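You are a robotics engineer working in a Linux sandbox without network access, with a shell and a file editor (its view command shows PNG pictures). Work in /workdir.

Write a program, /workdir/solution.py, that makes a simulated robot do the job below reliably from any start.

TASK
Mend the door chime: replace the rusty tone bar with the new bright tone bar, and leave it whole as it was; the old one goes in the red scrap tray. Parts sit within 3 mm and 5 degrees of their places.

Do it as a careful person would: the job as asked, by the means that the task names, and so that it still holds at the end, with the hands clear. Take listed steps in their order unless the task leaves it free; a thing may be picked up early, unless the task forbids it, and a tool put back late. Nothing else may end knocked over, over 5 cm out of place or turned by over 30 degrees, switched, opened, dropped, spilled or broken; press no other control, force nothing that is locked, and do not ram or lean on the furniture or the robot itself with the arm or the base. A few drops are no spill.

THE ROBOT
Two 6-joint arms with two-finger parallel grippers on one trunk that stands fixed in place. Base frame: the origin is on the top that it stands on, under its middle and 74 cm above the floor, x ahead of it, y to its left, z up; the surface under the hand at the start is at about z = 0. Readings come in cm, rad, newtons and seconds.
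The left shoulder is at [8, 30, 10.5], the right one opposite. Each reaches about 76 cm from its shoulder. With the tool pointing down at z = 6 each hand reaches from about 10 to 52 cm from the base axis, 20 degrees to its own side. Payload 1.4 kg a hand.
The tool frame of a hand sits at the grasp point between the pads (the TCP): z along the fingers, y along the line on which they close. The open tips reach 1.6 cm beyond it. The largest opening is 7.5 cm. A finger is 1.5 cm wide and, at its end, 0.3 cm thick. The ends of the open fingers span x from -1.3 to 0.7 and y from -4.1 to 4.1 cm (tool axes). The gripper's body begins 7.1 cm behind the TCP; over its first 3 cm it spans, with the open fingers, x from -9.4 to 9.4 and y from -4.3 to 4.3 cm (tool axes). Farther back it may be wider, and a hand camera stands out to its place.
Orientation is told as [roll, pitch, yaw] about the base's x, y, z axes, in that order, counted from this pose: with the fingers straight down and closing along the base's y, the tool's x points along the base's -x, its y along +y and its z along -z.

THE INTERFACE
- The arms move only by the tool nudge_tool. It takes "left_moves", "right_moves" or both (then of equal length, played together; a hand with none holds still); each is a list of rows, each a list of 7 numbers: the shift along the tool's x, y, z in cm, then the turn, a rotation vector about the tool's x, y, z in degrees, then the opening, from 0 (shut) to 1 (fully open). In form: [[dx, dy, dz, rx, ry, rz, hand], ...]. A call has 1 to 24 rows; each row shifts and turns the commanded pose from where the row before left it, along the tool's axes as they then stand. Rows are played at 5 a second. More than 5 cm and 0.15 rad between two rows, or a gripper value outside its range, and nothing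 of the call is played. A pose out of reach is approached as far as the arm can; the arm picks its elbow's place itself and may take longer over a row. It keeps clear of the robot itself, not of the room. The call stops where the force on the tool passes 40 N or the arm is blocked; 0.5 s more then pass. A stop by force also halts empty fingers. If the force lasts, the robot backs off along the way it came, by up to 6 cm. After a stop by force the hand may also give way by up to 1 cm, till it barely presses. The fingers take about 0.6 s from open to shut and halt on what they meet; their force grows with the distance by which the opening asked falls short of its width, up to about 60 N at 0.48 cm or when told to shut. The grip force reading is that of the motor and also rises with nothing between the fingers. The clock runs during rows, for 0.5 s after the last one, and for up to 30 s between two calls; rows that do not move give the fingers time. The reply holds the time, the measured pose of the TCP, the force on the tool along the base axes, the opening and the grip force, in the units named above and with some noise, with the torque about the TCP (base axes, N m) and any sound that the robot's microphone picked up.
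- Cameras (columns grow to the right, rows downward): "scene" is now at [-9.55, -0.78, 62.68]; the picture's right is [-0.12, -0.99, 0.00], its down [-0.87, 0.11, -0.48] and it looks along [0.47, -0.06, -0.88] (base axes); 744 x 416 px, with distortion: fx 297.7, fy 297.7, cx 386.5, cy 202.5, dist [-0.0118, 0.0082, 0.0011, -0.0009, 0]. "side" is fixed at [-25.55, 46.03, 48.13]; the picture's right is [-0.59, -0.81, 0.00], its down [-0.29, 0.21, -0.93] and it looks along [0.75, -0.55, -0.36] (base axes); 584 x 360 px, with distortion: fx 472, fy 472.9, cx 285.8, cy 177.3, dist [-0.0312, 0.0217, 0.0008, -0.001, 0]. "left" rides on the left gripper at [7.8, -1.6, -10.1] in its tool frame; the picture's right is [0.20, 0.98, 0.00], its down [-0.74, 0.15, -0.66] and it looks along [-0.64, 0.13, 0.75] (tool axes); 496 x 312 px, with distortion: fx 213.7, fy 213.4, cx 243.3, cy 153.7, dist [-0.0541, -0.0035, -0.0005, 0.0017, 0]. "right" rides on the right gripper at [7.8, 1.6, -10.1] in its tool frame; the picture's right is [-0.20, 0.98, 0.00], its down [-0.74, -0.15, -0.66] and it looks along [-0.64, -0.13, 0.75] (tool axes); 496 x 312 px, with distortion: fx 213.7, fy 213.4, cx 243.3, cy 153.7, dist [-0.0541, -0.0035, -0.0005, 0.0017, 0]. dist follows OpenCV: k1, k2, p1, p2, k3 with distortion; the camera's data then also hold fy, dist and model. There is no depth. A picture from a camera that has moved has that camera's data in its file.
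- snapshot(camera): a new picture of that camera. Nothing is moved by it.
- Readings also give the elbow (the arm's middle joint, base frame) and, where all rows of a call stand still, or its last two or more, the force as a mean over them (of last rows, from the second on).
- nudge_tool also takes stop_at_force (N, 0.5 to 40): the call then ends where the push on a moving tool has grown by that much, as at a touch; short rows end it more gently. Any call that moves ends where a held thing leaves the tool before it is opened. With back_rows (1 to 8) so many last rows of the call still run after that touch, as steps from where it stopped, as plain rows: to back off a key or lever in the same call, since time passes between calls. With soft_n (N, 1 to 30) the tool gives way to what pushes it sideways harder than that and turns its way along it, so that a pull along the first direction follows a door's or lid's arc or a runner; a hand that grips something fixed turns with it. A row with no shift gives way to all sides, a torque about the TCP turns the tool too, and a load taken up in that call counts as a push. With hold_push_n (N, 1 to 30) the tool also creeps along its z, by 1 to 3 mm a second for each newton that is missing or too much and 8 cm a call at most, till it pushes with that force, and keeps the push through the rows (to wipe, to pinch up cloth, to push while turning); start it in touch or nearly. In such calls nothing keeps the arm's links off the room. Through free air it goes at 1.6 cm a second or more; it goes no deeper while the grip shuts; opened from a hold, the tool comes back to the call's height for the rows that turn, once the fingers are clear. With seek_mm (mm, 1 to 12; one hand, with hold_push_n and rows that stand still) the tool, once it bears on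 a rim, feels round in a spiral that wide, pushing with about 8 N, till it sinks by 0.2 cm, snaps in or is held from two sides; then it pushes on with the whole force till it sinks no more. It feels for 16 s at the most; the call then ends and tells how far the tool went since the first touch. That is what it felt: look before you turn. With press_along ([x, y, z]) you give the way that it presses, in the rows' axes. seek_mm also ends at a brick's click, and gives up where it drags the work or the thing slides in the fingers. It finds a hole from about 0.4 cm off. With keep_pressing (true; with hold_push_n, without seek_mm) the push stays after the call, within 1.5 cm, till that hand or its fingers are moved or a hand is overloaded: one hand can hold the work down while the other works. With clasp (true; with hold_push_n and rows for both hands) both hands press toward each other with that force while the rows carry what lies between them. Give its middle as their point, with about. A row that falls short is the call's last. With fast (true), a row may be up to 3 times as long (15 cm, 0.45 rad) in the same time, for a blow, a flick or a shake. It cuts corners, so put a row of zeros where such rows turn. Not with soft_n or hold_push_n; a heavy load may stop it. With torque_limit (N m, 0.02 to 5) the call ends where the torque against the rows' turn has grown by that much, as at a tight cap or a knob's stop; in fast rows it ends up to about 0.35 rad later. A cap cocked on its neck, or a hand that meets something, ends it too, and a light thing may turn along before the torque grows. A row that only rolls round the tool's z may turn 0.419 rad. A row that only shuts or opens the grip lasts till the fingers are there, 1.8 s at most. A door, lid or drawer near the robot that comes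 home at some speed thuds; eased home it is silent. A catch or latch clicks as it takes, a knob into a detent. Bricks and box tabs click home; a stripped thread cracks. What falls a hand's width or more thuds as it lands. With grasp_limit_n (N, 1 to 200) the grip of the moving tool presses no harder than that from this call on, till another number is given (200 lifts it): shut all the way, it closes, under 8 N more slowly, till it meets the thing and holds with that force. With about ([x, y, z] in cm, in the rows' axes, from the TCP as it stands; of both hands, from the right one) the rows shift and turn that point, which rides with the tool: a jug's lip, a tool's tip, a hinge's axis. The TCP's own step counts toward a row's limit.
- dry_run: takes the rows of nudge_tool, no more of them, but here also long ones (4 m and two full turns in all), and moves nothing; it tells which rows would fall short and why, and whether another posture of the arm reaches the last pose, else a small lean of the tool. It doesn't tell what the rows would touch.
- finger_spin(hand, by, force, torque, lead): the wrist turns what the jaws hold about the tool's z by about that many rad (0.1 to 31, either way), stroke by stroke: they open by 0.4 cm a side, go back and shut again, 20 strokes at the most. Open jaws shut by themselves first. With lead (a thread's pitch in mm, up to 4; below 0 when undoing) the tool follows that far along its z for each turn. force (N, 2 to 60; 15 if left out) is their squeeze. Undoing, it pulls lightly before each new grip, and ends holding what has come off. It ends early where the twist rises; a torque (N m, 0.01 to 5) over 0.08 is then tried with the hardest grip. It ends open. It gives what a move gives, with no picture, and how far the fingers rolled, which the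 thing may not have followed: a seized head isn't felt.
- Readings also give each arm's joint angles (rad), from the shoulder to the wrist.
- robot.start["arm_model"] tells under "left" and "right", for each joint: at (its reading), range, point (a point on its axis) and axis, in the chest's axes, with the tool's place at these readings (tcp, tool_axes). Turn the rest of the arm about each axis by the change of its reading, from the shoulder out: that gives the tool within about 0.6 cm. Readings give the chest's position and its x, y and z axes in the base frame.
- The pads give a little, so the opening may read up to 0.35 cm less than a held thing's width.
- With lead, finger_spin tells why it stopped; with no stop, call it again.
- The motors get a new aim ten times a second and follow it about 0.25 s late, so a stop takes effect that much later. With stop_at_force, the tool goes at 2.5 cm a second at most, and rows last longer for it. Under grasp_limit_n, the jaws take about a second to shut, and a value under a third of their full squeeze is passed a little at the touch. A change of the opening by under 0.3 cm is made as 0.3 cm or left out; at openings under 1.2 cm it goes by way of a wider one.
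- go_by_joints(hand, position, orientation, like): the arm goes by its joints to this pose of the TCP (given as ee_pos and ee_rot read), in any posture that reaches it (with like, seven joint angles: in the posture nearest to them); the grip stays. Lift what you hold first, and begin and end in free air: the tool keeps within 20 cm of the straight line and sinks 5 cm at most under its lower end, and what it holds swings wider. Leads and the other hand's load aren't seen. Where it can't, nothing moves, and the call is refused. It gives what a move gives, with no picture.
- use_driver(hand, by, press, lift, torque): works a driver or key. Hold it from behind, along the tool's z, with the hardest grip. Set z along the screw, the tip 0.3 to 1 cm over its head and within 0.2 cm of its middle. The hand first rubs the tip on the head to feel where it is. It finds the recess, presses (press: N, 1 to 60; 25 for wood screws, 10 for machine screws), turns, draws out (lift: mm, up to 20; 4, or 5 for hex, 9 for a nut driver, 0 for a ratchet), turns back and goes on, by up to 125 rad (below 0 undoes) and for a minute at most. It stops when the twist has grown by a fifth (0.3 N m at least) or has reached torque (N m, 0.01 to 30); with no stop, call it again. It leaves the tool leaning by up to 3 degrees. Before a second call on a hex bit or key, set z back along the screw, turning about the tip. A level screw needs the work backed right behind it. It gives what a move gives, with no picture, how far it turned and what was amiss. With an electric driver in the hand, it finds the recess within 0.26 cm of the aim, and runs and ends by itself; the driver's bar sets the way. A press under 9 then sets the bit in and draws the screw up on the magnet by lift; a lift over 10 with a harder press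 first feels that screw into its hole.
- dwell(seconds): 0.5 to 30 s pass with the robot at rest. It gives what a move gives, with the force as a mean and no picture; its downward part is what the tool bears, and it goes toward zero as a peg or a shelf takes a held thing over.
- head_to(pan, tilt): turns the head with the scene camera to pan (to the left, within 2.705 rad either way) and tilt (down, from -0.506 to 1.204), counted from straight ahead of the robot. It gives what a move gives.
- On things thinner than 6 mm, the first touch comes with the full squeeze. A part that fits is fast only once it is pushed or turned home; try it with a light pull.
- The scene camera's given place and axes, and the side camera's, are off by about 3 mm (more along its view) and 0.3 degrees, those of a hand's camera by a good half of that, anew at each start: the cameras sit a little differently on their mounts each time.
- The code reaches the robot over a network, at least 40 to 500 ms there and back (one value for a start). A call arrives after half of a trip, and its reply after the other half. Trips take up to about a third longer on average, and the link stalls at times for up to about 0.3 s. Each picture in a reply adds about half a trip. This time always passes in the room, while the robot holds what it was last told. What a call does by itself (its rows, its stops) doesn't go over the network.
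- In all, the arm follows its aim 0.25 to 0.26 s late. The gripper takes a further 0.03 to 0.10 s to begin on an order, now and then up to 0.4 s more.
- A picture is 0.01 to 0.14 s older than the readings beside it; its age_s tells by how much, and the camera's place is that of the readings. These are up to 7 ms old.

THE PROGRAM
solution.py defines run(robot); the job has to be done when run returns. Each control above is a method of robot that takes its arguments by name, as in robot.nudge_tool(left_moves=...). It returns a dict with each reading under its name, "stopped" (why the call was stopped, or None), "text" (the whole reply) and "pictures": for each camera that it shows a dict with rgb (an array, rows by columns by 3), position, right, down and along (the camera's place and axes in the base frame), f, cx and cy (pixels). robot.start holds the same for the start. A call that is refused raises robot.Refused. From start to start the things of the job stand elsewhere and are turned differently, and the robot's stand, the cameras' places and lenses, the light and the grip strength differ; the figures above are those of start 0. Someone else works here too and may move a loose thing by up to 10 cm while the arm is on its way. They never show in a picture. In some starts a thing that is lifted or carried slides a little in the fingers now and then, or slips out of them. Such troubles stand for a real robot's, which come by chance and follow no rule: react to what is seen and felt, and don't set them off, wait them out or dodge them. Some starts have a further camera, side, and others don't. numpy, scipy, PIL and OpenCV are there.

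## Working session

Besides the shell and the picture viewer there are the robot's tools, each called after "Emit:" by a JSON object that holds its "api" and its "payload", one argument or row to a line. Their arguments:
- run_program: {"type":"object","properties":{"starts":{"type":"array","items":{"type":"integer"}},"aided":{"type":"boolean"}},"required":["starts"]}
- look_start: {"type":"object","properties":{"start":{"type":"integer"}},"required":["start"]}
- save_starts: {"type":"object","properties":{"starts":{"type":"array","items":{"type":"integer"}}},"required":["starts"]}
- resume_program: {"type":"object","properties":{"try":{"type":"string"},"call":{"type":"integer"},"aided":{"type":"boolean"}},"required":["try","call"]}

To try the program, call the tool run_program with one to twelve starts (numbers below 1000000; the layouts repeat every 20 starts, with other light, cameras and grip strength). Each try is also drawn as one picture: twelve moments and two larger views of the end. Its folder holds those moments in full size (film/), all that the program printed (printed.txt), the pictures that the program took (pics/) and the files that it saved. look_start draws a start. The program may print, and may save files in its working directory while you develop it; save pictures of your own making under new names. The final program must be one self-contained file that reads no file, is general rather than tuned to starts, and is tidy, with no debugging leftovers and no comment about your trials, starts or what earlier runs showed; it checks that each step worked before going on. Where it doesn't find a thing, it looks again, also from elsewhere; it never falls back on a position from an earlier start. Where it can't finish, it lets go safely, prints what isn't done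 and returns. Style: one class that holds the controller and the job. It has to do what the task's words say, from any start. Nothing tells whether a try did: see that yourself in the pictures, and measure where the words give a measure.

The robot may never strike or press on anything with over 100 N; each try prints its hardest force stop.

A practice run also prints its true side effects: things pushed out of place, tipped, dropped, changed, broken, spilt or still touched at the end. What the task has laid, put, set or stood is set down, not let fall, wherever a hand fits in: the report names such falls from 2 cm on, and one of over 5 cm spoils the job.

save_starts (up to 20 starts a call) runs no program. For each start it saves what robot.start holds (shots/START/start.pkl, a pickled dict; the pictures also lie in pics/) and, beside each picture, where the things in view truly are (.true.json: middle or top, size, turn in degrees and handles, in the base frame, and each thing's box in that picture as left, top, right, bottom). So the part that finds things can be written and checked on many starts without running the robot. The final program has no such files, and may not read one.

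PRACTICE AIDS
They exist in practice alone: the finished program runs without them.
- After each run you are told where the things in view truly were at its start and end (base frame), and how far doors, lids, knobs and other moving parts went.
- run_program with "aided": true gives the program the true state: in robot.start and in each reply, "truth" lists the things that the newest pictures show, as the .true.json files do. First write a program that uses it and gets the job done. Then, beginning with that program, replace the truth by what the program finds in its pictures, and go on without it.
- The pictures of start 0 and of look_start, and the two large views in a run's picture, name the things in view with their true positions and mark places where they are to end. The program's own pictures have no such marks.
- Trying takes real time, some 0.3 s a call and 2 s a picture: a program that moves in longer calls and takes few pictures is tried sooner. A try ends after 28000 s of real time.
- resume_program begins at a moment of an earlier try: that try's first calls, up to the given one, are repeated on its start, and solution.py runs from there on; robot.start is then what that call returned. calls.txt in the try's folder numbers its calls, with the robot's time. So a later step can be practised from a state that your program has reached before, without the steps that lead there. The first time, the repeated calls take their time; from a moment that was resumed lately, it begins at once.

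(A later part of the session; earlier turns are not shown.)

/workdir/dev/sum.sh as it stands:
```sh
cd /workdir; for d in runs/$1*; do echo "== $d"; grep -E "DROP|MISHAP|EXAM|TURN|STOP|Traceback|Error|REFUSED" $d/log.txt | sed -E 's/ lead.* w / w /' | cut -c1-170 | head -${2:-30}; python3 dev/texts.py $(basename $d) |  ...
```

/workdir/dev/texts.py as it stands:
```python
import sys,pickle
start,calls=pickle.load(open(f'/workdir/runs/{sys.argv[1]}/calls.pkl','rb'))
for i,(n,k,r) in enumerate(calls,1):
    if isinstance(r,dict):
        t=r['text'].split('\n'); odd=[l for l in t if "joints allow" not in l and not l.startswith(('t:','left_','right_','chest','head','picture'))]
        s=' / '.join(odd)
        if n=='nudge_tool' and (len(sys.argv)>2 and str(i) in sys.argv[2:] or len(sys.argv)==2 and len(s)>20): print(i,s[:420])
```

```bash
cd /workdir; ls; ls runs | tail -8; wc -l src/*; sh dev/sum.sh 029 | cut -c1-200 | head -60
```

```text
dev
pics
runs
shots
solution.py
src
src_v1
src_v2
start0
027_start21
027_start23
027_start34
028_start21
028_start23
028_start28
029_start21
029_start28
   86 src/a_geom.py
  150 src/b_model.py
  379 src/c_vision.py
  884 src/d_job.py
 1499 total
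== runs/029_start21
 98 127.4 DROP r tip [-3.46 0.62 5.52] w 2.08 thing [-3.47 0.77 5.69][-0.5 -0.3 0.5] rusty bar
100 129.8 MISHAP the rusty bar slipped out of the fingers
120 156.6 MISHAP the rusty bar is badly held and has to be taken anew
128 167.2 MISHAP the right hand was stopped
139 179.3 MISHAP the right hand met something on its way
161   STOP stopped in row 17 (right hand): the held thing left the tool; the commanded pose is now the measured one
161 222.8 MISHAP the rusty bar slipped out of the fingers
169 235.9 MISHAP the right hand met something on its way
175 243.6 MISHAP the right hand met something on its way
181 251.3 MISHAP the right hand met something on its way
187 259.6 MISHAP the right hand met something on its way
128 right hand : row 1 (row 1: the arm can't take that pose from this posture; short by 0.5 cm and 0.0 rad)
== runs/029_start28
117 145.6 DROP l tip [-3.48 2.41 5.19] w 2.11 thing [-3.47 2.41 5.58][0.4 0.3 -0.1] rusty bar
119 147.4 MISHAP the rusty bar slipped out of the fingers
134 174.5 MISHAP the rusty bar is badly held and has to be taken anew
140 182.5 MISHAP the right hand was stopped
157 205.3 MISHAP the right hand met something on its way
200 260.3 DROP r tip [-3.35 -3.11 5.64] w 2.11 thing [-3.35 -3.11 5.95][0.8 0.2 0.3] bright bar
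202 262.1 MISHAP the bright bar slipped out of the fingers
214 279.4 MISHAP the right hand met something on its way
222 291.1 MISHAP the right hand met something on its way
230 302.5 MISHAP the right hand met something on its way
238 314.0 MISHAP the right hand met something on its way
246 325.7 MISHAP the right hand met something on its way
254 336.5 MISHAP the right hand met something on its way
140 right hand : row 1 (row 1: the arm can't take that pose from this posture; short by 0.4 cm and 0.0 rad)
```

```bash
cd /workdir; cat src/d_job.py
```

```text
# ------------------------------------------------------------------------------------------------- the job

class ChimeRepair:
    """The controller of both arms and the job. A step that does not work raises RuntimeError."""

    FULL_OPENING, FULL_GRIP, SOFT_GRIP = 7.5, 200, 22
    LIGHT_PULL, FIRM_PUSH, HARDEST = 12, 20, 34
    HEADING = {"right": np.pi / 2, "left": -np.pi / 2}
    ATTEMPTS = 12

    def __init__(self, robot):
        self.robot, self.state, self.heard = robot, robot.start, ""
        self.chest = pose(self.state["chest position"], np.array(self.state["chest axes"]).T)
        self.arms = {hand: self.new_arm(hand) for hand in self.HEADING}
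        self.board = self.chime = None
        self.cover = self.new_thing("cover", COVER, (0, 0, COVER_SEAT), 3.6, COVER_ROOF + 0.25, entry=0.8, snaps=True)
        self.keepers = [self.new_thing("keeper", KEEPER, (BAR_X, y, KEEPER_SEAT), 1.6, 0.45,
                                       entry=PIN_TOP - KEEPER_SEAT, snaps=True) for y in (PIN_Y, -PIN_Y)]
        self.rusty, self.bright = [self.new_thing(name, body, (BAR_X, 0, BAR_SEAT), 2.2, -0.35, PIN_TOP - BAR_SEAT)
                                   for name, body in (("rusty bar", RUSTY_BAR), ("bright bar", BRIGHT_BAR))]
        self.tray = self.new_thing("scrap tray", TRAY)
        self.things = [self.cover, *self.keepers, self.rusty, self.bright, self.tray]

    @staticmethod
    def new_thing(name, body, seat=(0, 0, 0), width=0.0, grip_level=0.0, entry=0.0, snaps=False):
        """seat is its place in the chime, entry how far above that it is free, T its pose as last known."""
        height = max(solid.high[2] for solid in body)
        plan = Record(**{**vars(body[0]), "high": np.r_[body[0].high[:2], min(height, COVER_ROOF)]})
        return Record(name=name, body=body, plan=plan, height=height, seat=np.array(seat, float), width=width,
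                      grip_level=grip_level, entry=entry, snaps=snaps, small=body is KEEPER, thin=height < 1,
                      T=None, seated=False, fallen=False, in_hand=None, as_gripped=None, parking=None, missed=[])

    def new_arm(self, hand):
        view = make_view(self.robot.start["pictures"][hand])
        told_mount = inv(self.reading(hand)) @ view.camera
        return Record(model=self.state["arm_model"][hand], aim=self.reading(hand), held=None, resting=False,
                      rest=np.array([31, -43 * np.sin(self.HEADING[hand]), 14]), opening=self.state[hand + "_width"],
                      told_mount=told_mount, mount=told_mount, mount_cov=spread((0.1, 0.1, 0.25), (0.15, 0.15, 0.15)),
                      error=np.zeros(len(ERROR_PRIOR)), error_cov=ERROR_PRIOR.copy(), grip_width=0.0)

    def note(self, *words):
        pass

    # ---- where the hands are

    def reading(self, hand):
        axes = Rotation.from_euler("xyz", self.state[hand + "_ee_rot"]).as_matrix() @ FINGERS_DOWN
        return pose(self.state[hand + "_ee_pos"], axes)

    def lead(self, hand):
        """How far the commanded pose is ahead of the tool; it grows with the load."""
        return norm((self.arms[hand].aim - self.reading(hand))[:3, 3])

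    def error_map(self, hand, joints=None):
        joints = self.state[hand + "_joint angles"] if joints is None else joints
        return error_map(self.arms[hand].model, self.chest, joints)

    def tool(self, hand):
        """The tool's true pose, as far as it is known."""
        return self.reading(hand) @ twist(self.error_map(hand) @ self.arms[hand].error)

    def solve(self, hand, goal, spare=0.02):
        """The reading at which the tool truly stands nearest to goal, and how far it falls short of it."""
        arm = self.arms[hand]
        joints = np.r_[self.state[hand + "_joint angles"][:-1], 0]
        for _ in range(2):
            reading = goal @ inv(twist(self.error_map(hand, joints) @ arm.error))
            joints, miss = inverse(arm.model, self.chest, reading, joints, spare)
        return forward(arm.model, self.chest, joints)[0], miss

    def reaches(self, hand, goal, lift=0):
        """Whether the arm gets to goal and to that much above it, clear of itself and of what is beside the board."""
        shoulder, hull = apply(self.chest, self.arms[hand].model["point"][1]), apply(goal, CAMERA_HULL)
        if norm((goal[:3, 3] - shoulder)[:2]) < 16 or (top_level([(KEEP_OUT, self.board)], hull) > hull[:, 2]).any():
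            return False
        return all(self.solve(hand, raised(goal, height), 0.04)[1] < 0.05 for height in {lift, 0})

    def scene(self, *but):
        """The board, the chime and all things of known place."""
        things = [(thing.body, thing.T) for thing in self.things if not any(thing is other for other in but)]
        return [(body, T) for body, T in [(BOARD, self.board), (CHIME, self.chime), *things] if T is not None]

    # ---- moving

    def play(self, hand, aims, step, **options):
        """Leads the commanded pose through aims in straight lines."""
        arm = self.arms[hand]
        opening = float(np.clip(arm.opening / self.FULL_OPENING, 0, 1))
        path, at = [], arm.aim
        for aim in aims:
            x = untwist(inv(at) @ aim)
            count = int(max(1, np.ceil(norm(x[:3]) / step), np.ceil(norm(x[3:]) / 0.12)))
            path += [at @ twist(x * (i + 1) / count) for i in range(count)]
            at = aim
        for first in range(0, len(path), 24):
            rows, before = [], self.reading(hand)
            for aim in path[first:first + 24]:
                x = untwist(inv(at if rows else arm.aim) @ aim)
                rows.append([*x[:3].tolist(), *np.degrees(x[3:]).tolist(), opening])
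                at = aim
            self.state = self.robot.nudge_tool(**{hand + "_moves": rows}, **options)
            self.heard += self.state.get("heard") or ""
            short = "out of reach" in self.state["text"]
            arm.aim = self.reading(hand) if self.state["stopped"] or short else at
            self.loosen(arm, norm((self.reading(hand) - before)[:3, 3]))
            if arm.held:
                self.check_hold(hand)
            if self.state["stopped"] or short and norm((path[-1] - arm.aim)[:3, 3]) > 1:
                raise RuntimeError(f"the {hand} hand was stopped")

    @staticmethod
    def loosen(arm, distance):
        """The play in the joints is known only until the arm moves on."""
        keep = np.r_[np.ones(len(arm.error) - 6), np.full(6, np.exp(-0.1 - distance))]
        arm.error *= keep
        arm.error_cov *= np.outer(keep, keep)
        arm.error_cov[-6:, -6:] += (1 - keep[-1] ** 2) * PLAY

    def holds(self, hand):
        return self.state[hand + "_width"] > 0.4 * self.arms[hand].grip_width

    def check_hold(self, hand):
        arm = self.arms[hand]
        thing = arm.held
        thing.T = self.tool(hand) @ thing.in_hand
        if not self.holds(hand) or "left the tool" in (self.state["stopped"] or ""):
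            arm.held, thing.fallen = None, True
            level = top_level(self.scene(thing), thing.T[:3, 3])
            thing.T = flat_pose((*thing.T[:2, 3], min(level, thing.T[2, 3])), yaw_of(thing.T))
            raise RuntimeError(f"the {thing.name} slipped out of the fingers")

    def check_way(self, hand):
        """Gives way where the arm has met something."""
        if self.lead(hand) > 1.7:
            self.play(hand, [self.reading(hand)], 1.0)
            self.arms[hand].aim = self.reading(hand)
            raise RuntimeError(f"the {hand} hand met something on its way")

    def move(self, hand, *goals, step=1.0):
        """Takes the tool through true poses in free air."""
        self.play(hand, [self.solve(hand, goal)[0] for goal in goals], step)
        self.note("move", hand, goals[-1][:3, 3])
        self.check_way(hand)

    def shift(self, hand, by, step=0.5):
        """Shifts the commanded pose, in the base's axes."""
        self.play(hand, [pose(by) @ self.arms[hand].aim], step)

    def steer(self, hand, goal, by, step):
        """Shifts the commanded pose and turns it so that the tool comes nearer to the axes of goal."""
        aim = self.arms[hand].aim
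        turn = Rotation.from_matrix(goal[:3, :3] @ self.tool(hand)[:3, :3].T) ** 0.7
        self.play(hand, [pose(aim[:3, 3] + by, turn.as_matrix() @ aim[:3, :3])], step)

    def settle(self, hand, goal, within):
        """Creeps against the joints' friction until the tool is at goal."""
        for _ in range(6):
            now = self.tool(hand)
            off = (goal - now)[:3, 3]
            off[2] *= abs(off[2]) > 0.15
            if norm(off) < within and norm(untwist(inv(now) @ goal)[3:]) < 0.1 * within + 0.005:
                break
            self.steer(hand, goal, 0.9 * off, 0.5)
            self.check_way(hand)
        self.note("settled", hand, goal[:3, 3])
        if norm((goal - self.tool(hand))[:3, 3]) > 1:
            raise RuntimeError(f"the {hand} hand does not get there")

    def sink(self, hand, goal, step=0.4):
        """Lowers the tool in line with goal until it is there or something bears it."""
        arm = self.arms[hand]
        free_aim = arm.aim
        for _ in range(40):
            off = (goal - self.tool(hand))[:3, 3]
            if off[2] > -0.07:
                return
            down = np.clip(-0.8 * off[2], 0.15, step)
            self.shift(hand, (*np.clip(0.7 * off[:2], -0.3, 0.3), -down))
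            self.note("sink", hand, goal[:3, 3])
            if (goal - self.tool(hand))[2, 3] - off[2] > 0.4 * down:
                free_aim = arm.aim
            elif (free_aim - arm.aim)[2, 3] > 0.85:
                self.play(hand, [raised(free_aim, -0.15)], 0.5)
                return
        raise RuntimeError(f"the {hand} hand does not get down")

    def push(self, hand, force, until=lambda: False):
        """Builds up a push straight down, or a pull if force is below 0; returns the aim that takes it back."""
        start, aim, way = self.tool(hand), self.arms[hand].aim, np.sign(force)
        wanted = self.state[hand + "_contact_force"][2] + force
        while not until() and abs(self.arms[hand].aim - aim)[2, 3] < 10:
            missing = way * (wanted - self.state[hand + "_contact_force"][2])
            if missing < 1:
                break
            aside = 0.5 * (start - self.tool(hand))[:2, 3]
            self.steer(hand, start, (*aside, -way * np.clip(missing / 8, 0.3, 0.7)), 0.3)
            self.note("push" if way > 0 else "pull", hand, *[self.state[h + "_contact_force"][2] for h in self.arms])
        return aim

    def bear_down(self, hand, force, until=lambda: False):
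        """Presses with the fingertips on what lies just under them; returns the aim that takes the push back.

        Each joint is led by as much as it yields to an upright force, so that the tips do not slide."""
        arm, joints = self.arms[hand], self.state[hand + "_joint angles"]
        slack, wanted = arm.aim, self.state[hand + "_contact_force"][2] + force
        T, J, _ = forward(arm.model, self.chest, joints)
        yields = -J.T @ np.r_[T[2, :3], np.cross(FINGERTIP, T[2, :3])] / STIFFNESS
        load, most = 0.0, min(force + 10, MOST_YIELD / abs(yields).max())
        while load < most and not until() and self.state[hand + "_contact_force"][2] < wanted - 1:
            load = min(load + np.clip(wanted - self.state[hand + "_contact_force"][2], 2, 6), most)
            led = forward(arm.model, self.chest, joints + load * yields)[0]
            self.play(hand, [raised(slack, -0.7) @ inv(T) @ led], 0.5)
            self.note("push", hand, load, *[self.state[h + "_contact_force"][2] for h in self.arms])
        return slack

    def travel(self, hand, goal):
        """Goes to goal on a path that clears everything, a held thing no higher than it has to be."""
        arm = self.arms[hand]
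        now = self.tool(hand)
        points = np.vstack([*fingers(max(arm.opening, self.state[hand + "_width"])), CAMERA_HULL])
        if arm.held:
            low, high = arm.held.plan.low, arm.held.plan.high
            grid = product(*(np.linspace(a, b, int((b - a) / 2.5) + 2) for a, b in zip(low, high)))
            points = np.vstack([points, apply(arm.held.in_hand, list(grid))])
        distance, angle = norm((goal - now)[:2, 3]), norm(untwist(inv(now) @ goal)[3:])
        step, margin = (1.5, 2.1) if arm.held else (2.5, 2.5)
        way = [between(now, goal, share) for share in np.linspace(0, 1, int(max(distance / step, angle / 0.1)) + 2)]
        swept = np.array([apply(T, points) for T in way])
        heights = np.array([T[2, 3] for T in way])
        lowest = heights + margin + (top_level(self.scene(arm.held), swept, 1.3) - swept[..., 2]).max(1)
        lowest = np.minimum(np.maximum.accumulate(lowest), np.maximum.accumulate(lowest[::-1])[::-1])
        way = [raised(T, lift) for T, lift in zip(way, np.maximum(lowest - heights, 0))]
        self.move(hand, *(way if distance > 1 or angle > 0.1 else []), goal, step=1.05 * step)

    def withdraw(self, hand):
        """Takes a hand out of the way."""
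        arm = self.arms[hand]
        if not arm.resting:
            turned = self.tool(hand) if arm.held else hand_pose(arm.rest, self.HEADING[hand], 10)
            self.travel(hand, pose(arm.rest, turned[:3, :3]))
            arm.resting = True

    def bring(self, hand, goal):
        """Travels to goal once the other hand is out of the way."""
        for other in self.arms:
            if other != hand:
                self.withdraw(other)
        self.arms[hand].resting = False
        self.travel(hand, goal)

    def go(self, hand, goal):
        """Takes the hand to goal and returns a picture from there."""
        self.bring(hand, goal)
        return self.look(hand)

    def set_jaws(self, hand, opening, squeeze=FULL_GRIP):
        arm = self.arms[hand]
        arm.opening = opening
        self.play(hand, [arm.aim], 1.0, grasp_limit_n=squeeze)

    # ---- looking

    def snapshot(self, camera):
        reply = self.robot.snapshot(camera=camera)
        self.heard += reply.get("heard") or ""
        return make_view(reply["pictures"][camera])

    def surroundings(self, view, *but):
        """The scene in the camera's frame."""
        return [(body, inv(view.camera) @ T) for body, T in self.scene(*but)]

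    def fit_bench(self, view, pivot, cov):
        """Fits the chime with the parts that are latched on it, and with the board unless it has moved on that."""
        latched = [thing for thing in self.things if thing.seated and thing is not self.bright]
        body = CHIME + [solid for thing in latched for solid in shifted(thing.body, thing.seat)]
        body += BOARD if self.chime is self.board else []
        found = fit(view, body, inv(view.camera) @ self.chime, pivot, cov, self.surroundings(view, *latched)[2:])
        found.good = found.score > 0.6 and found.support > 15 or found.score > 0.5 and found.support > 75
        return found

    def calibrate(self, hand, view):
        """Finds how the camera sits on the hand from where the fingers show."""
< truncated lines 284-581 >
...osts)][0]))
            for _, take, leave in sorted(options, key=lambda option: option[0]):
                if self.reaches(hand, take, 1):
                    return hand, take, leave
        raise RuntimeError("no hand can take the keeper where it lies")

    def stand_up(self, keeper):
        """Finds a fallen keeper and turns it, a quarter at a time, until it stands on its open end."""
        for _ in range(self.ATTEMPTS):
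            if not any(self.examine(keeper, apply(T, KEEPER_MIDDLE)) for T in self.guesses(keeper)):
                raise RuntimeError("the keeper is nowhere to be seen")
            if lean_of(keeper.T) < 45:
                return
            hand, take, leave = self.plan_turn(keeper)
            self.note("TURN", hand, *[np.round(Rotation.from_matrix(T[:3, :3] @ FINGERS_DOWN).as_euler("ZXY", degrees=True)) for T in (take, leave)])
            self.arms[hand].opening, keeper.fallen = keeper.width + 1.6, True
            self.go(hand, raised(take, 4))
            self.grasp(hand, keeper, inv(keeper.T) @ take)
            self.go(hand, raised(leave, 1))
            self.sink(hand, raised(leave, -1))
            self.let_go(hand)
        raise RuntimeError("the keeper does not stay upright")

    def approach(self, thing, target):
        """Brings an open hand over a thing; returns the plan of the grip."""
        def over(plan):
            return raised(plan.T @ plan.grip, thing.height - thing.grip_level + 2.5)

        def visit(T):
            plan = self.plan_grip(thing, T, target)
            self.arms[plan.hand].opening = thing.width + 1.6
            return self.go(plan.hand, over(plan))

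        if thing.seated:
            visit(thing.T)
        elif thing.small:
            if thing.fallen or not self.see(thing, visit(thing.T), thing.T):
                self.stand_up(thing)
        else:
            self.locate(thing, visit)
        thing.fallen = False
        plan = self.plan_grip(thing, thing.T, target)
        if gap(self.tool(plan.hand), over(plan)) > 2.5:
            visit(thing.T)
        thing.T = plan.T
        return plan

    def grasp(self, hand, thing, grip):
        """Takes hold of a thing from close above it; grip is the tool's pose in the thing's frame."""
        arm = self.arms[hand]
        above = thing.height - thing.grip_level + 0.4
        self.move(hand, raised(thing.T @ grip, above))
        view = self.look(hand)
        if not thing.seated and not self.see(thing, view, thing.T, 0.3, 0.5):
            raise RuntimeError(f"the {thing.name} is no longer in its place")
        arm.opening = thing.width + 1.1
        self.settle(hand, raised(thing.T @ grip, above), 0.15)
        goal = thing.T @ grip
        thing.missed.append(goal)
        tips = apply(goal, FINGERTIP + np.outer((-0.5, 0.5), (0, arm.opening, 0)))
        on_the_flat = (tips[:, 2] - top_level(self.scene(thing), tips)).max() < 0.25
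        self.sink(hand, raised(goal, -0.4 * on_the_flat), 0.6)
        if (self.tool(hand) - goal)[2, 3] > 0.5:
            raise RuntimeError(f"the fingers did not get down beside the {thing.name}")
        self.set_jaws(hand, 0, self.SOFT_GRIP if thing.small and not thing.seated else self.FULL_GRIP)
        self.note("gripped", hand)
        arm.grip_width = self.state[hand + "_width"]
        on_edge = thing.thin and not thing.seated and abs(arm.grip_width - BAR_THICKNESS) < 0.15
        if on_edge:
            thing.T = rolled(thing.plan, thing.T, np.copysign(np.pi / 2, roll_of(thing.T)))
        elif abs(arm.grip_width - thing.width + 0.1) > 0.4:
            thing.seated &= thing.snaps
            raise RuntimeError(f"the fingers missed the {thing.name}")
        thing.missed.clear()
        view = self.look(hand)
        shows_well = thing is self.cover or thing is self.bright and not self.makeshift(thing, grip)
        if not (thing.seated or on_edge or self.see(thing, view, thing.T, 0.15)) and shows_well:
            raise RuntimeError(f"the {thing.name} has shifted")
        thing.as_gripped = inv(self.tool(hand)) @ thing.T
        thing.as_gripped[1, 3] -= apply(thing.as_gripped, (0, 0, max(thing.grip_level, 0) + 0.4))[1]
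        thing.in_hand = thing.as_gripped
        if thing.seated:
            self.draw_off(hand, thing)
        arm.held = thing
        if on_edge or self.makeshift(thing, grip):
            self.draw_out(hand, thing)
            raise RuntimeError(f"the {thing.name} is badly held and has to be taken anew")

    def pull(self, hand, force):
        """Pulls a gripped part straight up with that force at the most; says whether it has come off."""
        def risen():
            return self.tool(hand)[2, 3] > start + 0.6

        start, self.heard = self.tool(hand)[2, 3], ""
        slack = self.push(hand, -force, lambda: "pop" in self.heard or risen())
        if "pop" in self.heard or risen() and self.lead(hand) < 1.3 and self.holds(hand):
            return True
        self.play(hand, [slack], 0.5)
        return False

    def steady(self, hand, thing):
        """Holds the chime down by the front of its plate, leaning away from the hand that grips a part.
        Returns the aim that takes the push back."""
        arm, side = self.arms[hand], -np.sign(self.HEADING[hand])
        y = side * min(side * thing.seat[1] + thing.plan.high[1] + 8.7, 13.3)
        goal = self.chime @ hand_pose(np.array([-7.3, y, PLATE_TOP + 0.6]), 0, 15, 27 * side)
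        arm.opening, arm.resting = 0, False
        self.travel(hand, pose((0, 6 * side, 6)) @ goal)
        self.look(hand)
        self.move(hand, pose((0, side, 2.5)) @ goal)
        self.look(hand)
        self.move(hand, goal)
        self.settle(hand, goal, 0.2)
        return self.bear_down(hand, self.FIRM_PUSH)

    def draw_off(self, hand, thing):
        """Draws a gripped part off its seat; if it sits tight, the other hand holds the chime down."""
        arm, start = self.arms[hand], self.tool(hand)
        helper, slack = next(other for other in self.arms if other != hand), None
        if not self.pull(hand, self.LIGHT_PULL):
            slack = self.steady(helper, thing)
            if not self.pull(hand, self.HARDEST):
                raise RuntimeError(f"the {thing.name} does not come off")
        thing.seated, arm.held = False, thing
        self.move(hand, raised(start, max(thing.entry + 0.6, (self.tool(hand) - start)[2, 3])), step=0.5)
        if slack is not None:
            self.play(helper, [slack, raised(slack, 3)], 1.0)

    def draw_out(self, hand, bar):
        """Slides a held bar along its length until none of it is under the plungers."""
        way = bar.T[:3, 1] * [1, 1, 0]
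        way *= np.copysign(1, way @ (self.tool(hand) - self.chime)[:3, 3])
        rim = apply(bar.T, np.array(list(product((-1, 1), np.linspace(-1, 1, 14), [0]))) * bar.plan.high)
        far = 0
        while (abs(apply(inv(self.chime), rim + far * way)) < UNDER_PLUNGERS).all(1).any():
            far += 1
        self.move(hand, pose(far * way + [0, 0, 0.3]) @ self.tool(hand), step=0.5)

    def carry(self, hand, T):
        return self.go(hand, T @ inv(self.arms[hand].held.in_hand))

    def let_go(self, hand):
        """Opens the fingers, draws them up and returns a picture from there."""
        arm = self.arms[hand]
        thing, arm.held = arm.held, None
        self.set_jaws(hand, thing.width + 1.1)
        self.move(hand, raised(self.tool(hand), thing.height - thing.grip_level + 2))
        return self.look(hand)

    def lay(self, hand, T):
        """Sets the held thing down at T and sees that it stands there. A bar on edge is leant so that it tips."""
        thing = self.arms[hand].held
        as_held = rolled(thing.plan, T, np.clip(roll_of(thing.T), -1.2, 1.2)) if thing.thin else T
        self.carry(hand, raised(as_held, 0.7 - 2 * min(0, thing.grip_level)))
        self.sink(hand, raised(as_held, -1.0) @ inv(thing.in_hand))
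        thing.T = flat_pose((*thing.T[:2, 3], T[2, 3]), yaw_of(thing.T))
        view = self.let_go(hand)
        if not (self.see(thing, view, thing.T) or thing is self.rusty and self.plausible(thing, view, thing.T)):
            thing.fallen = True
            raise RuntimeError(f"the {thing.name} is not where it was set down")

    def thread(self, hand, thing, home):
        """Lowers the held part onto its seat, trying again a little aside where it stands on something."""
        self.carry(hand, raised(home, thing.entry + 0.8))
        for aside in ((0, 0), (0, 0), (0, 1), (0, -1), (1, 0), (-1, 0), (0, 2), (0, -2)):
            aim = home @ pose((0.12 * aside[0], 0.12 * aside[1], 0))
            for _ in range(2):
                self.settle(hand, raised(aim, thing.entry + 0.3) @ inv(thing.in_hand), 0.06)
                self.look(hand)
                if norm((aim - thing.T)[:2, 3]) < 0.08:
                    break
            self.sink(hand, raised(aim, -1.0) @ inv(thing.in_hand), 0.3)
            view = self.look(hand)
            if (thing.T - home)[2, 3] < 0.5 * thing.entry and lean_of(thing.T) < 6:
                return
            if thing.small:
                on_pin = raised(thing.T, PIN_TOP - 0.05 - thing.T[2, 3])
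                found = self.fit_thing(thing, view, on_pin, (0.2, 0.2, 0.03), (0.3, 0.3, 0.3))
                if found.score > 0.7:
                    thing.in_hand = thing.as_gripped = self.arms[hand].mount @ found.T
            self.shift(hand, (0, 0, 1.0))
        raise RuntimeError(f"the {thing.name} does not go on")

    def snapped(self):
        return "snap" in self.heard

    def press(self, hand, thing):
        """Pushes a part home with the shut fingertips."""
        axes = self.tool(hand)[:3, :3]
        above = pose(apply(thing.T, (0, 0, thing.height + 0.6)) - axes @ FINGERTIP, axes)
        self.set_jaws(hand, 0)
        self.move(hand, above)
        self.settle(hand, above, 0.15)
        self.play(hand, [self.bear_down(hand, self.HARDEST, self.snapped)], 1.0)
        self.shift(hand, (0, 0, 1.5), 1.0)
        self.arms[hand].opening = thing.width + 1.1

    def free_hands(self):
        """Sets down whatever is held and lifts the open fingers clear."""
        for hand, arm in self.arms.items():
            if arm.held and not arm.held.fallen:
                self.tries(self.lay, hand, arm.held.parking)
            if arm.held:
                arm.held.fallen = True
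                self.sink(hand, raised(self.tool(hand), -arm.held.T[2, 3] - 1))
                self.let_go(hand)
            if not arm.resting:
                self.set_jaws(hand, min(self.state[hand + "_width"] + 1.1, self.FULL_OPENING))
                self.move(hand, raised(self.tool(hand), np.clip(14 - self.tool(hand)[2, 3], 0, 4)))

    # ---- the steps

    def pick(self, thing, target):
        """Picks a thing up with a hand that can take it to target, and returns that hand."""
        plan = self.approach(thing, target)
        self.grasp(plan.hand, thing, plan.grip)
        return plan.hand

    def prepare(self):
        """Finds the chime and the tray, and chooses where parts are to wait."""
        for hand in self.arms:
            self.calibrate(hand, make_view(self.robot.start["pictures"][hand]))
        for thing in (self.cover, self.rusty, *self.keepers):
            thing.seated = True
        view = self.find_chime()
        view.gain = colour_gain(view, self.surroundings(view))
        self.bright.T = self.bright.parking = self.chime @ pose(RESTS)
        front = self.chime[0, 3] - 17.8
        self.cover.parking, self.rusty.parking = flat_pose((front, -6, 0)), flat_pose((front + 4, 14, 0))
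        self.spot_tray(view)
        if self.tray.T is None:
            self.tray.T = next(self.guesses(self.tray), None)
        if self.tray.T is None:
            raise RuntimeError("the scrap tray is nowhere to be seen")

    def park(self, thing):
        self.lay(self.pick(thing, thing.parking), thing.parking)

    def scrap(self, thing):
        """Lays a thing in the tray."""
        def place(tray):
            turn = np.pi * round(yaw_of(inv(self.chime) @ tray) / np.pi)
            return flat_pose(apply(tray, (0, 0, TRAY_FLOOR)), yaw_of(tray) + turn)

        plan = self.approach(thing, place(self.tray.T))
        if (abs(apply(inv(self.tray.T) @ thing.T, corners(thing.plan))) < (5.5, 8.5, 2.2)).all():
            return
        self.grasp(plan.hand, thing, plan.grip)
        self.locate(self.tray, lambda tray: self.carry(plan.hand, raised(place(tray), self.tray.height + 0.8)))
        self.lay(plan.hand, place(self.tray.T))

    def mount(self, thing):
        """Puts a part on its seat, presses it home if it snaps, and sees that it sits there."""
        home = self.chime @ pose(thing.seat)
        hand = self.pick(thing, home)
        self.heard = ""
        self.thread(hand, thing, home)
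        if thing.small:
            self.play(hand, [self.push(hand, self.FIRM_PUSH, self.snapped)], 1.0)
        seen = self.see(thing, self.let_go(hand), home, 0.3, 0.5)
        if not seen or norm((thing.T - home)[:3, 3]) > 0.5 or lean_of(thing.T) > 3:
            thing.fallen = not seen
            raise RuntimeError(f"the {thing.name} is not on its seat")
        if thing.snaps and not self.snapped():
            self.press(hand, thing)
            if not self.snapped():
                raise RuntimeError(f"the {thing.name} did not snap in")
        thing.T, thing.seated = home, True

    def tries(self, action, *arguments):
        """Says whether an action went through, and prints the mishap if not."""
        try:
            action(*arguments)
        except (RuntimeError, self.robot.Refused) as mishap:
            print(f"{str(mishap).capitalize()}.")
            self.note("MISHAP", mishap)
            return False
        return True

    def attempt(self, step, *things):
        """Does a step, beginning it anew after a mishap; says whether it is done."""
        for _ in range(self.ATTEMPTS):
            if self.tries(step, *things):
                return True
            self.tries(self.free_hands)
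        return False

    def run(self):
        steps = [("find the chime", self.prepare),
                 ("take the cover off", self.park, self.cover),
                 *(("take a keeper off", self.park, keeper) for keeper in self.keepers),
                 ("put the rusty bar in the tray", self.scrap, self.rusty),
                 ("put the bright bar on", self.mount, self.bright),
                 *(("put a keeper on", self.mount, keeper) for keeper in self.keepers[::-1]),
                 ("put the cover on", self.mount, self.cover)]
        while steps and self.attempt(*steps[0][1:]):
            steps.pop(0)
        for hand in self.arms:
            self.attempt(self.withdraw, hand)
        print("Not done: " + ", ".join(step[0] for step in steps) + "." if steps else "The chime is mended.")


def run(robot):
    ChimeRepair(robot).run()
```

```bash
cd /workdir; sed -n 280,440p src/d_job.py
```

```text
        return found

    def calibrate(self, hand, view):
        """Finds how the camera sits on the hand from where the fingers show."""
        arm = self.arms[hand]
        edges = finger_edges(self.state[hand + "_width"])
        found = refine(view, lambda T: edges, inv(arm.mount), np.eye(4), arm.mount_cov, reaches=(6, 4, 3, 2, 1.5, 1.5))
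        if found.score > 0.7:
            arm.mount, arm.mount_cov = inv(found.T), found.cov

    def look(self, hand):
        """A picture from the hand, whose true pose is told from the bench in it."""
        arm = self.arms[hand]
        view = self.snapshot(hand)
        mask_hand(view, arm.mount, self.state[hand + "_width"])
        reading, A = view.camera @ inv(arm.told_mount), self.error_map(hand)
        error, cov = A @ arm.error, A @ arm.error_cov @ A.T
        view.camera = reading @ twist(error) @ arm.mount
        if arm.held:
            arm.held.T = view.camera @ inv(arm.mount) @ arm.held.in_hand
        bench = self.fit_bench(view, inv(arm.mount), cov)
        if bench.good:
            gain = arm.error_cov @ A.T @ inv(cov)
            arm.error += gain @ (untwist(twist(error) @ inv(twist(bench.x))) - error)
            arm.error_cov -= gain @ (cov - bench.cov) @ gain.T
            view.camera = reading @ twist(A @ arm.error) @ arm.mount
        view.gain = colour_gain(view, self.surroundings(view))
        self.note("look", hand, view, bench)
        if bench.support > 15 and not bench.good:
            self.follow_chime(view)
        if arm.held:
            self.see_held(hand, view)
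        return view

    def overview(self):
        """A picture from the head, with both hands out of the way."""
        for hand in self.arms:
            self.withdraw(hand)
        view = self.snapshot("scene")
        bench = self.fit_bench(view, np.eye(4), spread((0.6, 0.6, 0.8), (0.5, 0.5, 0.5)))
        if bench.good:
            view.camera = self.chime @ inv(bench.T)
        view.gain = colour_gain(view, self.surroundings(view))
        self.note("look", "scene", view, bench)
        self.spot_tray(view)
        return view

    def fit_thing(self, thing, view, guess, shifts, degrees):
        """Fits a thing near guess; its leeway is given in level axes about its middle."""
        middle = flat_pose(apply(guess, (0, 0, thing.height / 2)), yaw_of(guess))
        on_slate = thing.small and abs(middle[2, 3] - thing.height / 2 - PLATE_TOP) < 0.3
        found = fit(slate_lit(view) if on_slate else view, thing.body, inv(view.camera) @ guess,
                    inv(view.camera) @ middle, spread(shifts, degrees), self.surroundings(view, thing))
        found.pose = view.camera @ found.T
        self.note("see", thing, view, found)
        return found

    def see_held(self, hand, view):
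        """Finds how the held thing sits between the fingers. One picture cannot tell the distance of a small
        thing, so that is taken to slide only downward."""
        arm = self.arms[hand]
        thing, tool = arm.held, view.camera @ inv(arm.mount)
        leeway = ((0.05, 0.04, 0.25), (0.3, 0.3, 0.3)) if thing.small else ((0.1, 0.25, 0.25), (4, 1, 1.5))
        found = self.fit_thing(thing, view, tool @ thing.as_gripped, *leeway)
        if found.score > 0.55:
            thing.in_hand = inv(tool) @ found.pose
        thing.T = tool @ thing.in_hand

    def see(self, thing, view, guess, slack=0.4, least=0.7):
        """Looks for a resting thing close to guess; says whether at least that share of its outline is there."""
        rise, lean = (0.02, 0.2) if thing.small else (0.5 * slack, 2 * slack)
        found = self.fit_thing(thing, view, guess, (slack, slack, rise), (lean, lean, 8 * slack))
        if found.score > least and found.ends > 0.7 * least and found.support > 5:
            thing.T = found.pose
            return True
        return False

    def plausible(self, thing, view, T):
        """Whether a thing at T lies in the work area and inside nothing else. The rusty bar must also differ in
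        colour from the brass one."""
        if not in_work_area(self.board, T[:3, 3]):
            return False
        if thing.small:
            middle, scene = apply(T, KEEPER_MIDDLE), self.scene(thing)
            keepers = [([solid for solid in body if solid.radius == thing.plan.radius], at) for body, at in scene]
            return top_level(scene, middle) < middle[2] + 0.6 and not top_level(keepers, middle)
        across, along = np.meshgrid((-0.6, 0.6), np.linspace(-0.8, 0.8, 13))
        top = apply(T, np.dstack([across, along, np.ones_like(along)]) * thing.plan.high)
        sunk = top_level(self.scene(thing), top) - top[..., 2] + thing.plan.high[2] - thing.grip_level
        share = colour_share(view, thing.plan.colour, top, self.scene(thing))
        return sunk.max() < 1.0 and (thing is not self.rusty or np.nansum(share) > 0.62 * np.isfinite(share).sum())

    def spot(self, thing, view, middle, radius):
        """The likeliest poses, best first, of a thing that may lie anywhere and anyhow round middle."""
        def merit(found):
            return found.score + found.ends + 0.3 * np.log(found.support)

        scene, places = self.scene(thing), []
        if thing.small:
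            leeway = (0.4, 0.4, 0.05), (0.3, 0.3, 15)
            choices = [keeper_poses(point, 4) for point in dark_spots(view, self.board, scene, middle, radius)]
        elif thing is self.tray:
            leeway = (1, 1, 0.05), (0.3, 0.3, 4)
            choices = [[T] for T in sweep(view, thing.plan, scene, middle, radius)]
        else:
            leeway = (1, 1, 0.8), (5, 5, 4)
            choices = [[T, *(at_rest(thing.plan, scene, T @ pose((0, slide, 0))) for slide in (0, -2, 2, -4, 4))]
                       for T in sweep(view, thing.plan, scene, middle, radius)]
        for poses in choices:
            fits = [self.fit_thing(thing, view, guess, *leeway) for guess in poses]
            fits = [one for one in fits if one.score > 0.65 and one.ends > 0.5 and one.support > 8]
            places += sorted((one for one in fits if self.plausible(thing, view, one.pose)), key=merit)[-1:]
        return [found.pose for found in sorted(places, key=merit)[::-1][:2]]

    def spot_tray(self, view):
        self.tray.T = next(iter(self.spot(self.tray, view, self.chime[:3, 3], 40)), self.tray.T)

    def inspect(self, place, heights, beyond, heading=1.0, least_tilt=-10):
        """A picture of a place from the nearest free hand that gets its fingertips to one of those heights and that
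        far beyond it, or None. heading is a share of the hand's usual one."""
        hands = sorted(self.arms, key=lambda hand: norm(self.arms[hand].rest[:2] - place[:2] + [0, 12]))
        for hand, height, tilt in product(hands, heights, range(least_tilt, 40, 10)):
            yaw = heading * self.HEADING[hand]
            goal = hand_pose(np.r_[place[:2] + beyond * np.array([np.cos(yaw), np.sin(yaw)]), height], yaw, tilt)
            if not self.arms[hand].held and self.reaches(hand, goal):
                self.arms[hand].opening = self.FULL_OPENING
                return self.look(hand) if self.tries(self.bring, hand, goal) else None
        return None

    def survey(self, thing, place):
        """Looks for a thing round a place from higher up."""
        view = self.inspect(place, (14, 11, 8), -3)
        return self.spot(thing, view, place, 20) if view else []

    def guesses(self, thing):
        """Where to look for a thing: where it was, then wherever it shows from farther and farther away."""
        if thing.T is not None and (thing.small or not thing.fallen):
            yield thing.T
        last = (self.chime if thing.T is None else thing.T)[:3, 3]
        if thing is not self.tray:
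            yield from self.survey(thing, last)
        yield from self.spot(thing, self.overview(), self.chime[:3, 3], 40)
        all_over = apply(self.board, list(product((6, -6), (-18, 0, 20), [0])))
        for place in [last + [4, 6, 0], last - [4, 6, 0], *all_over]:
            yield from self.survey(thing, place)

    def locate(self, thing, visit):
        """Finds a loose thing and ends over it; visit(T) takes a hand there and returns its picture."""
        for guess in self.guesses(thing):
            for _ in range(3):
                view = visit(guess)
                if view is None:
                    break
                if self.see(thing, view, guess, 0.6, 0.6) and self.plausible(thing, view, thing.T):
                    return
                guess = next(iter(self.spot(thing, view, guess[:3, 3], 14)), None)
                if guess is None:
                    break
        raise RuntimeError(f"the {thing.name} is nowhere to be seen")

    def examine(self, keeper, middle):
```

```bash
cd /workdir; sed -n 440,586p src/d_job.py
```

```text
    def examine(self, keeper, middle):
        """Tells from three sides how a keeper near middle stands or lies; says whether it is there at all."""
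        views, points, viewpoints = [], [], ((3, 1, -10), (-3, 1, 20), (-3, 0, 20))
        for viewpoint in viewpoints:
            view = self.inspect(middle, [7.2], *viewpoint)
            for T in self.spot(keeper, view, middle, 3 if views else 6)[:1] if view else []:
                views.append(view)
                points.append(apply(T, KEEPER_MIDDLE))
                middle = crossing(np.array([view.camera[:3, 3] for view in views]), np.array(points))
            if view and not views and viewpoint != viewpoints[0]:
                break
        if len(views) < 2:
            return False
        fits = max(([self.fit_thing(keeper, view, T, (0.15, 0.15, 0.1), (2, 2, 7)) for view in views]
                    for T in keeper_poses(middle, 8)), key=lambda fits: sum(found.score for found in fits))
        if np.mean([found.score for found in fits]) < 0.66:
            return False
        axis = sum(found.pose[:3, 2] * found.support for found in fits)
        remembered = 0.01 * np.sign(axis @ keeper.T[:3, 2] + 1e-9)
        axis *= np.sign(remembered + sum(open_end(view, found.pose) for view, found in zip(views, fits)))
        lean = 90 * round(np.arccos(axis[2] / norm(axis)) / (np.pi / 2))
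        level = top_level(self.scene(keeper), middle) + KEEPER_MIDDLE[2]
        T = keeper_pose((*middle[:2], level if abs(level - middle[2]) < 0.4 else middle[2]),
                        np.arctan2(axis[1], axis[0]), lean)
        self.note("EXAMINED", apply(inv(self.chime), middle).round(2), (axis / norm(axis)).round(2), np.round([(f.score, open_end(v, f.pose)) for v, f in zip(views, fits)], 2).tolist())
        if middle[2] > level + 0.8 or not self.plausible(keeper, None, T):
            return False
        keeper.T = T
        return True

    def spot_chime(self, view, middle, radius, least):
        """The chime's pose if at least that share of its outline shows round middle, else None."""
        body = (shifted(COVER[:3], self.cover.seat) + CHIME[1:3] if self.cover.seated else CHIME) + BOARD[:2]
        for guess in sweep(view, body[0], [([block(99, 99, (-1, 0), WOOD)], np.eye(4))], middle, radius):
            T0 = inv(view.camera) @ guess
            found = fit(view, body, T0, T0, spread((0.8, 0.8, 0.3), (0.3, 0.3, 3)))
            if found.score > least:
                seen = view.camera @ found.T
                return flat_pose((*seen[:2, 3], 0), yaw_of(seen))
        return None

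    def place_chime(self, T):
        self.chime = T
        for thing in self.things:
            if thing.seated:
                thing.T = T @ pose(thing.seat)
        self.keepers[0].parking = T @ pose((0, 8.1, BASE_TOP))
        self.keepers[1].parking = self.board @ pose((-6.5, -16.5, BOARD_TOP))

    def find_chime(self):
        """Finds the closed chime with the head camera, turning the head if need be; returns the picture."""
        view = make_view(self.robot.start["pictures"]["scene"])
        for pan in (0, -0.5, 0.5, None):
            view.gain = np.full(3, np.percentile(view.rgb.min(2), 97) / np.mean(WHITE))
            self.board = self.spot_chime(view, np.array([38, 0]), 45, 0.6)
            if self.board is not None:
                self.place_chime(self.board)
                return view
            if pan is not None:
                self.state = self.robot.head_to(pan=pan, tilt=0.9)
                view = self.snapshot("scene")
        raise RuntimeError("the chime is nowhere to be seen")

    def follow_chime(self, view):
        """Looks whether the chime shows somewhere else than it is thought to be."""
        T = self.spot_chime(view, self.chime[:3, 3], 12, 0.65)
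        if T is not None and gap(self.chime, T) > 1:
            self.place_chime(T)
            raise RuntimeError("the chime has moved")

    # ---- handling

    def clash(self, thing, tool):
        """How deep the hand, open for a thing and at that pose, would reach into anything else."""
        points = apply(tool, hand_points(thing.width + 1.1))
        return max(0, (top_level(self.scene(thing), points, 0.15) - points[:, 2]).max())

    @staticmethod
    def misses(thing, tool):
        """How often the hand has missed a thing in a pose like that."""
        return sum(gap(tool, missed, 2.5) < 1.2 for missed in thing.missed)

    @staticmethod
    def makeshift(thing, grip):
        """Whether that grip has a bar by an end or askew, so that it has to be set down and taken anew."""
        return thing.thin and (abs(apply(grip, FINGERTIP)[1]) > 3.5 or abs(grip[2, 1]) > 0.15)

    def plan_grip(self, thing, T, target):
        """How to take a thing to target: the hand, the thing's pose (turned as its symmetry allows) and the tool's
        pose in it."""
        options = []
        turns = np.radians(range(0, 360, 30) if thing.small else (0, 180))
        tilts = range(20 if thing.small and thing.seated else 5, 40, 5)  # leaves room for the hand that steadies
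        places = [0] if thing.small else range(-6, 7) if thing.thin and not thing.seated else [0, -2, 2]
        for hand, turn, tilt, along in product(self.arms, turns, tilts, places):
            turned = (flat_pose(T[:3, 3], yaw_of(self.chime)) if thing.small else T) @ flat_pose(yaw=turn)
            tip = np.array([0, along, thing.grip_level + 0.5 * np.sin(np.radians(tilt))])
            upright = hand_pose(tip, self.HEADING[hand], tilt)
            tool = (rolled(thing.plan, turned, 0) if thing.thin else turned) @ upright
            clash = self.clash(thing, tool)
            cost = tilt + 25 * abs(yaw_of(inv(self.chime) @ turned)) + 20 * (hand == "left")
            cost += 30 * abs(along) ** 0.5 + 100 * clash + 40 * self.misses(thing, tool)
            grip = inv(turned) @ raised(tool, min(clash, max(0, -thing.grip_level)))
            end = (thing.parking if self.makeshift(thing, grip) else target) @ upright
            options.append((cost, hand, turned, grip, end))
        for _, hand, turned, grip, end in sorted(options, key=lambda option: option[0]):
            if self.reaches(hand, turned @ grip, 4) and self.reaches(hand, end, 4):
                return Record(hand=hand, T=turned, grip=grip)
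        raise RuntimeError(f"no hand can take the {thing.name} to its place")

    def turning_poses(self, keeper, hand):
        """Poses for leaving a keeper, each with its cost. Beside the chime the right hand has room to tilt both
        ways; the left one only hands the keeper over."""
        spots = [(apply(self.chime, HANDOVER_PLACE) + KEEPER_MIDDLE, self.HEADING[hand])]
        if hand == "right":
            spots = product(apply(self.board, TURNING_PLACES) + KEEPER_MIDDLE, np.radians([80, 90, 70]))
        poses = []
        for middle, yaw in spots:
            tools = [hand_pose(middle, yaw, tilt) @ pose((0, 0, 0.4)) for tilt in TILTS]
            reached = [tool for tool in tools if self.reaches(hand, tool)]
            cramped = 10 * (len(tools) - len(reached))
            poses += [(tool, cramped + 400 * self.clash(keeper, tool) + 10 * tool[2, 2]) for tool in reached]
        return poses

    def plan_turn(self, keeper):
        """The hand, and its poses for taking a keeper and leaving it, that bring it nearest to standing upright."""
        def unfinished(T):
            quarters, rest = divmod(lean_of(T) + 45, 90)
            return 150 * quarters + 0.1 * (rest - 45) ** 2

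        middle, bearing = apply(keeper.T, KEEPER_MIDDLE), np.arctan2(keeper.T[1, 2], keeper.T[0, 2])
        for hand in self.arms:
            leaves, options = self.turning_poses(keeper, hand), []
            for side, askew, tilt, depth in product(range(0, 360, 90), range(-30, 31, 15), TILTS, (0.4, 0.1)):
                yaw = np.angle(np.exp(1j * (bearing + np.radians(side + askew))))
                take = hand_pose(middle, yaw, tilt) @ pose((0, 0, depth))
                effort = 400 * self.clash(keeper, take) + 0.15 * askew ** 2 + 100 * (0.4 - depth) + 0.2 * abs(tilt)
                effort += 5 * abs(yaw - self.HEADING[hand]) + 40 * abs(take[:3, 1] @ keeper.T[:3, 2])
                effort += 60 * self.misses(keeper, take)
                costs = [cost + unfinished(leave @ inv(take) @ keeper.T) for leave, cost in leaves]
                if leaves and effort < 400 and abs(yaw) < 2.6:
                    options.append((effort + min(costs), take, leaves[np.argmin(costs)][0]))
            for _, take, leave in sorted(options, key=lambda option: option[0]):
                if self.reaches(hand, take, 1):
                    return hand, take, leave
        raise RuntimeError("no hand can take the keeper where it lies")
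```

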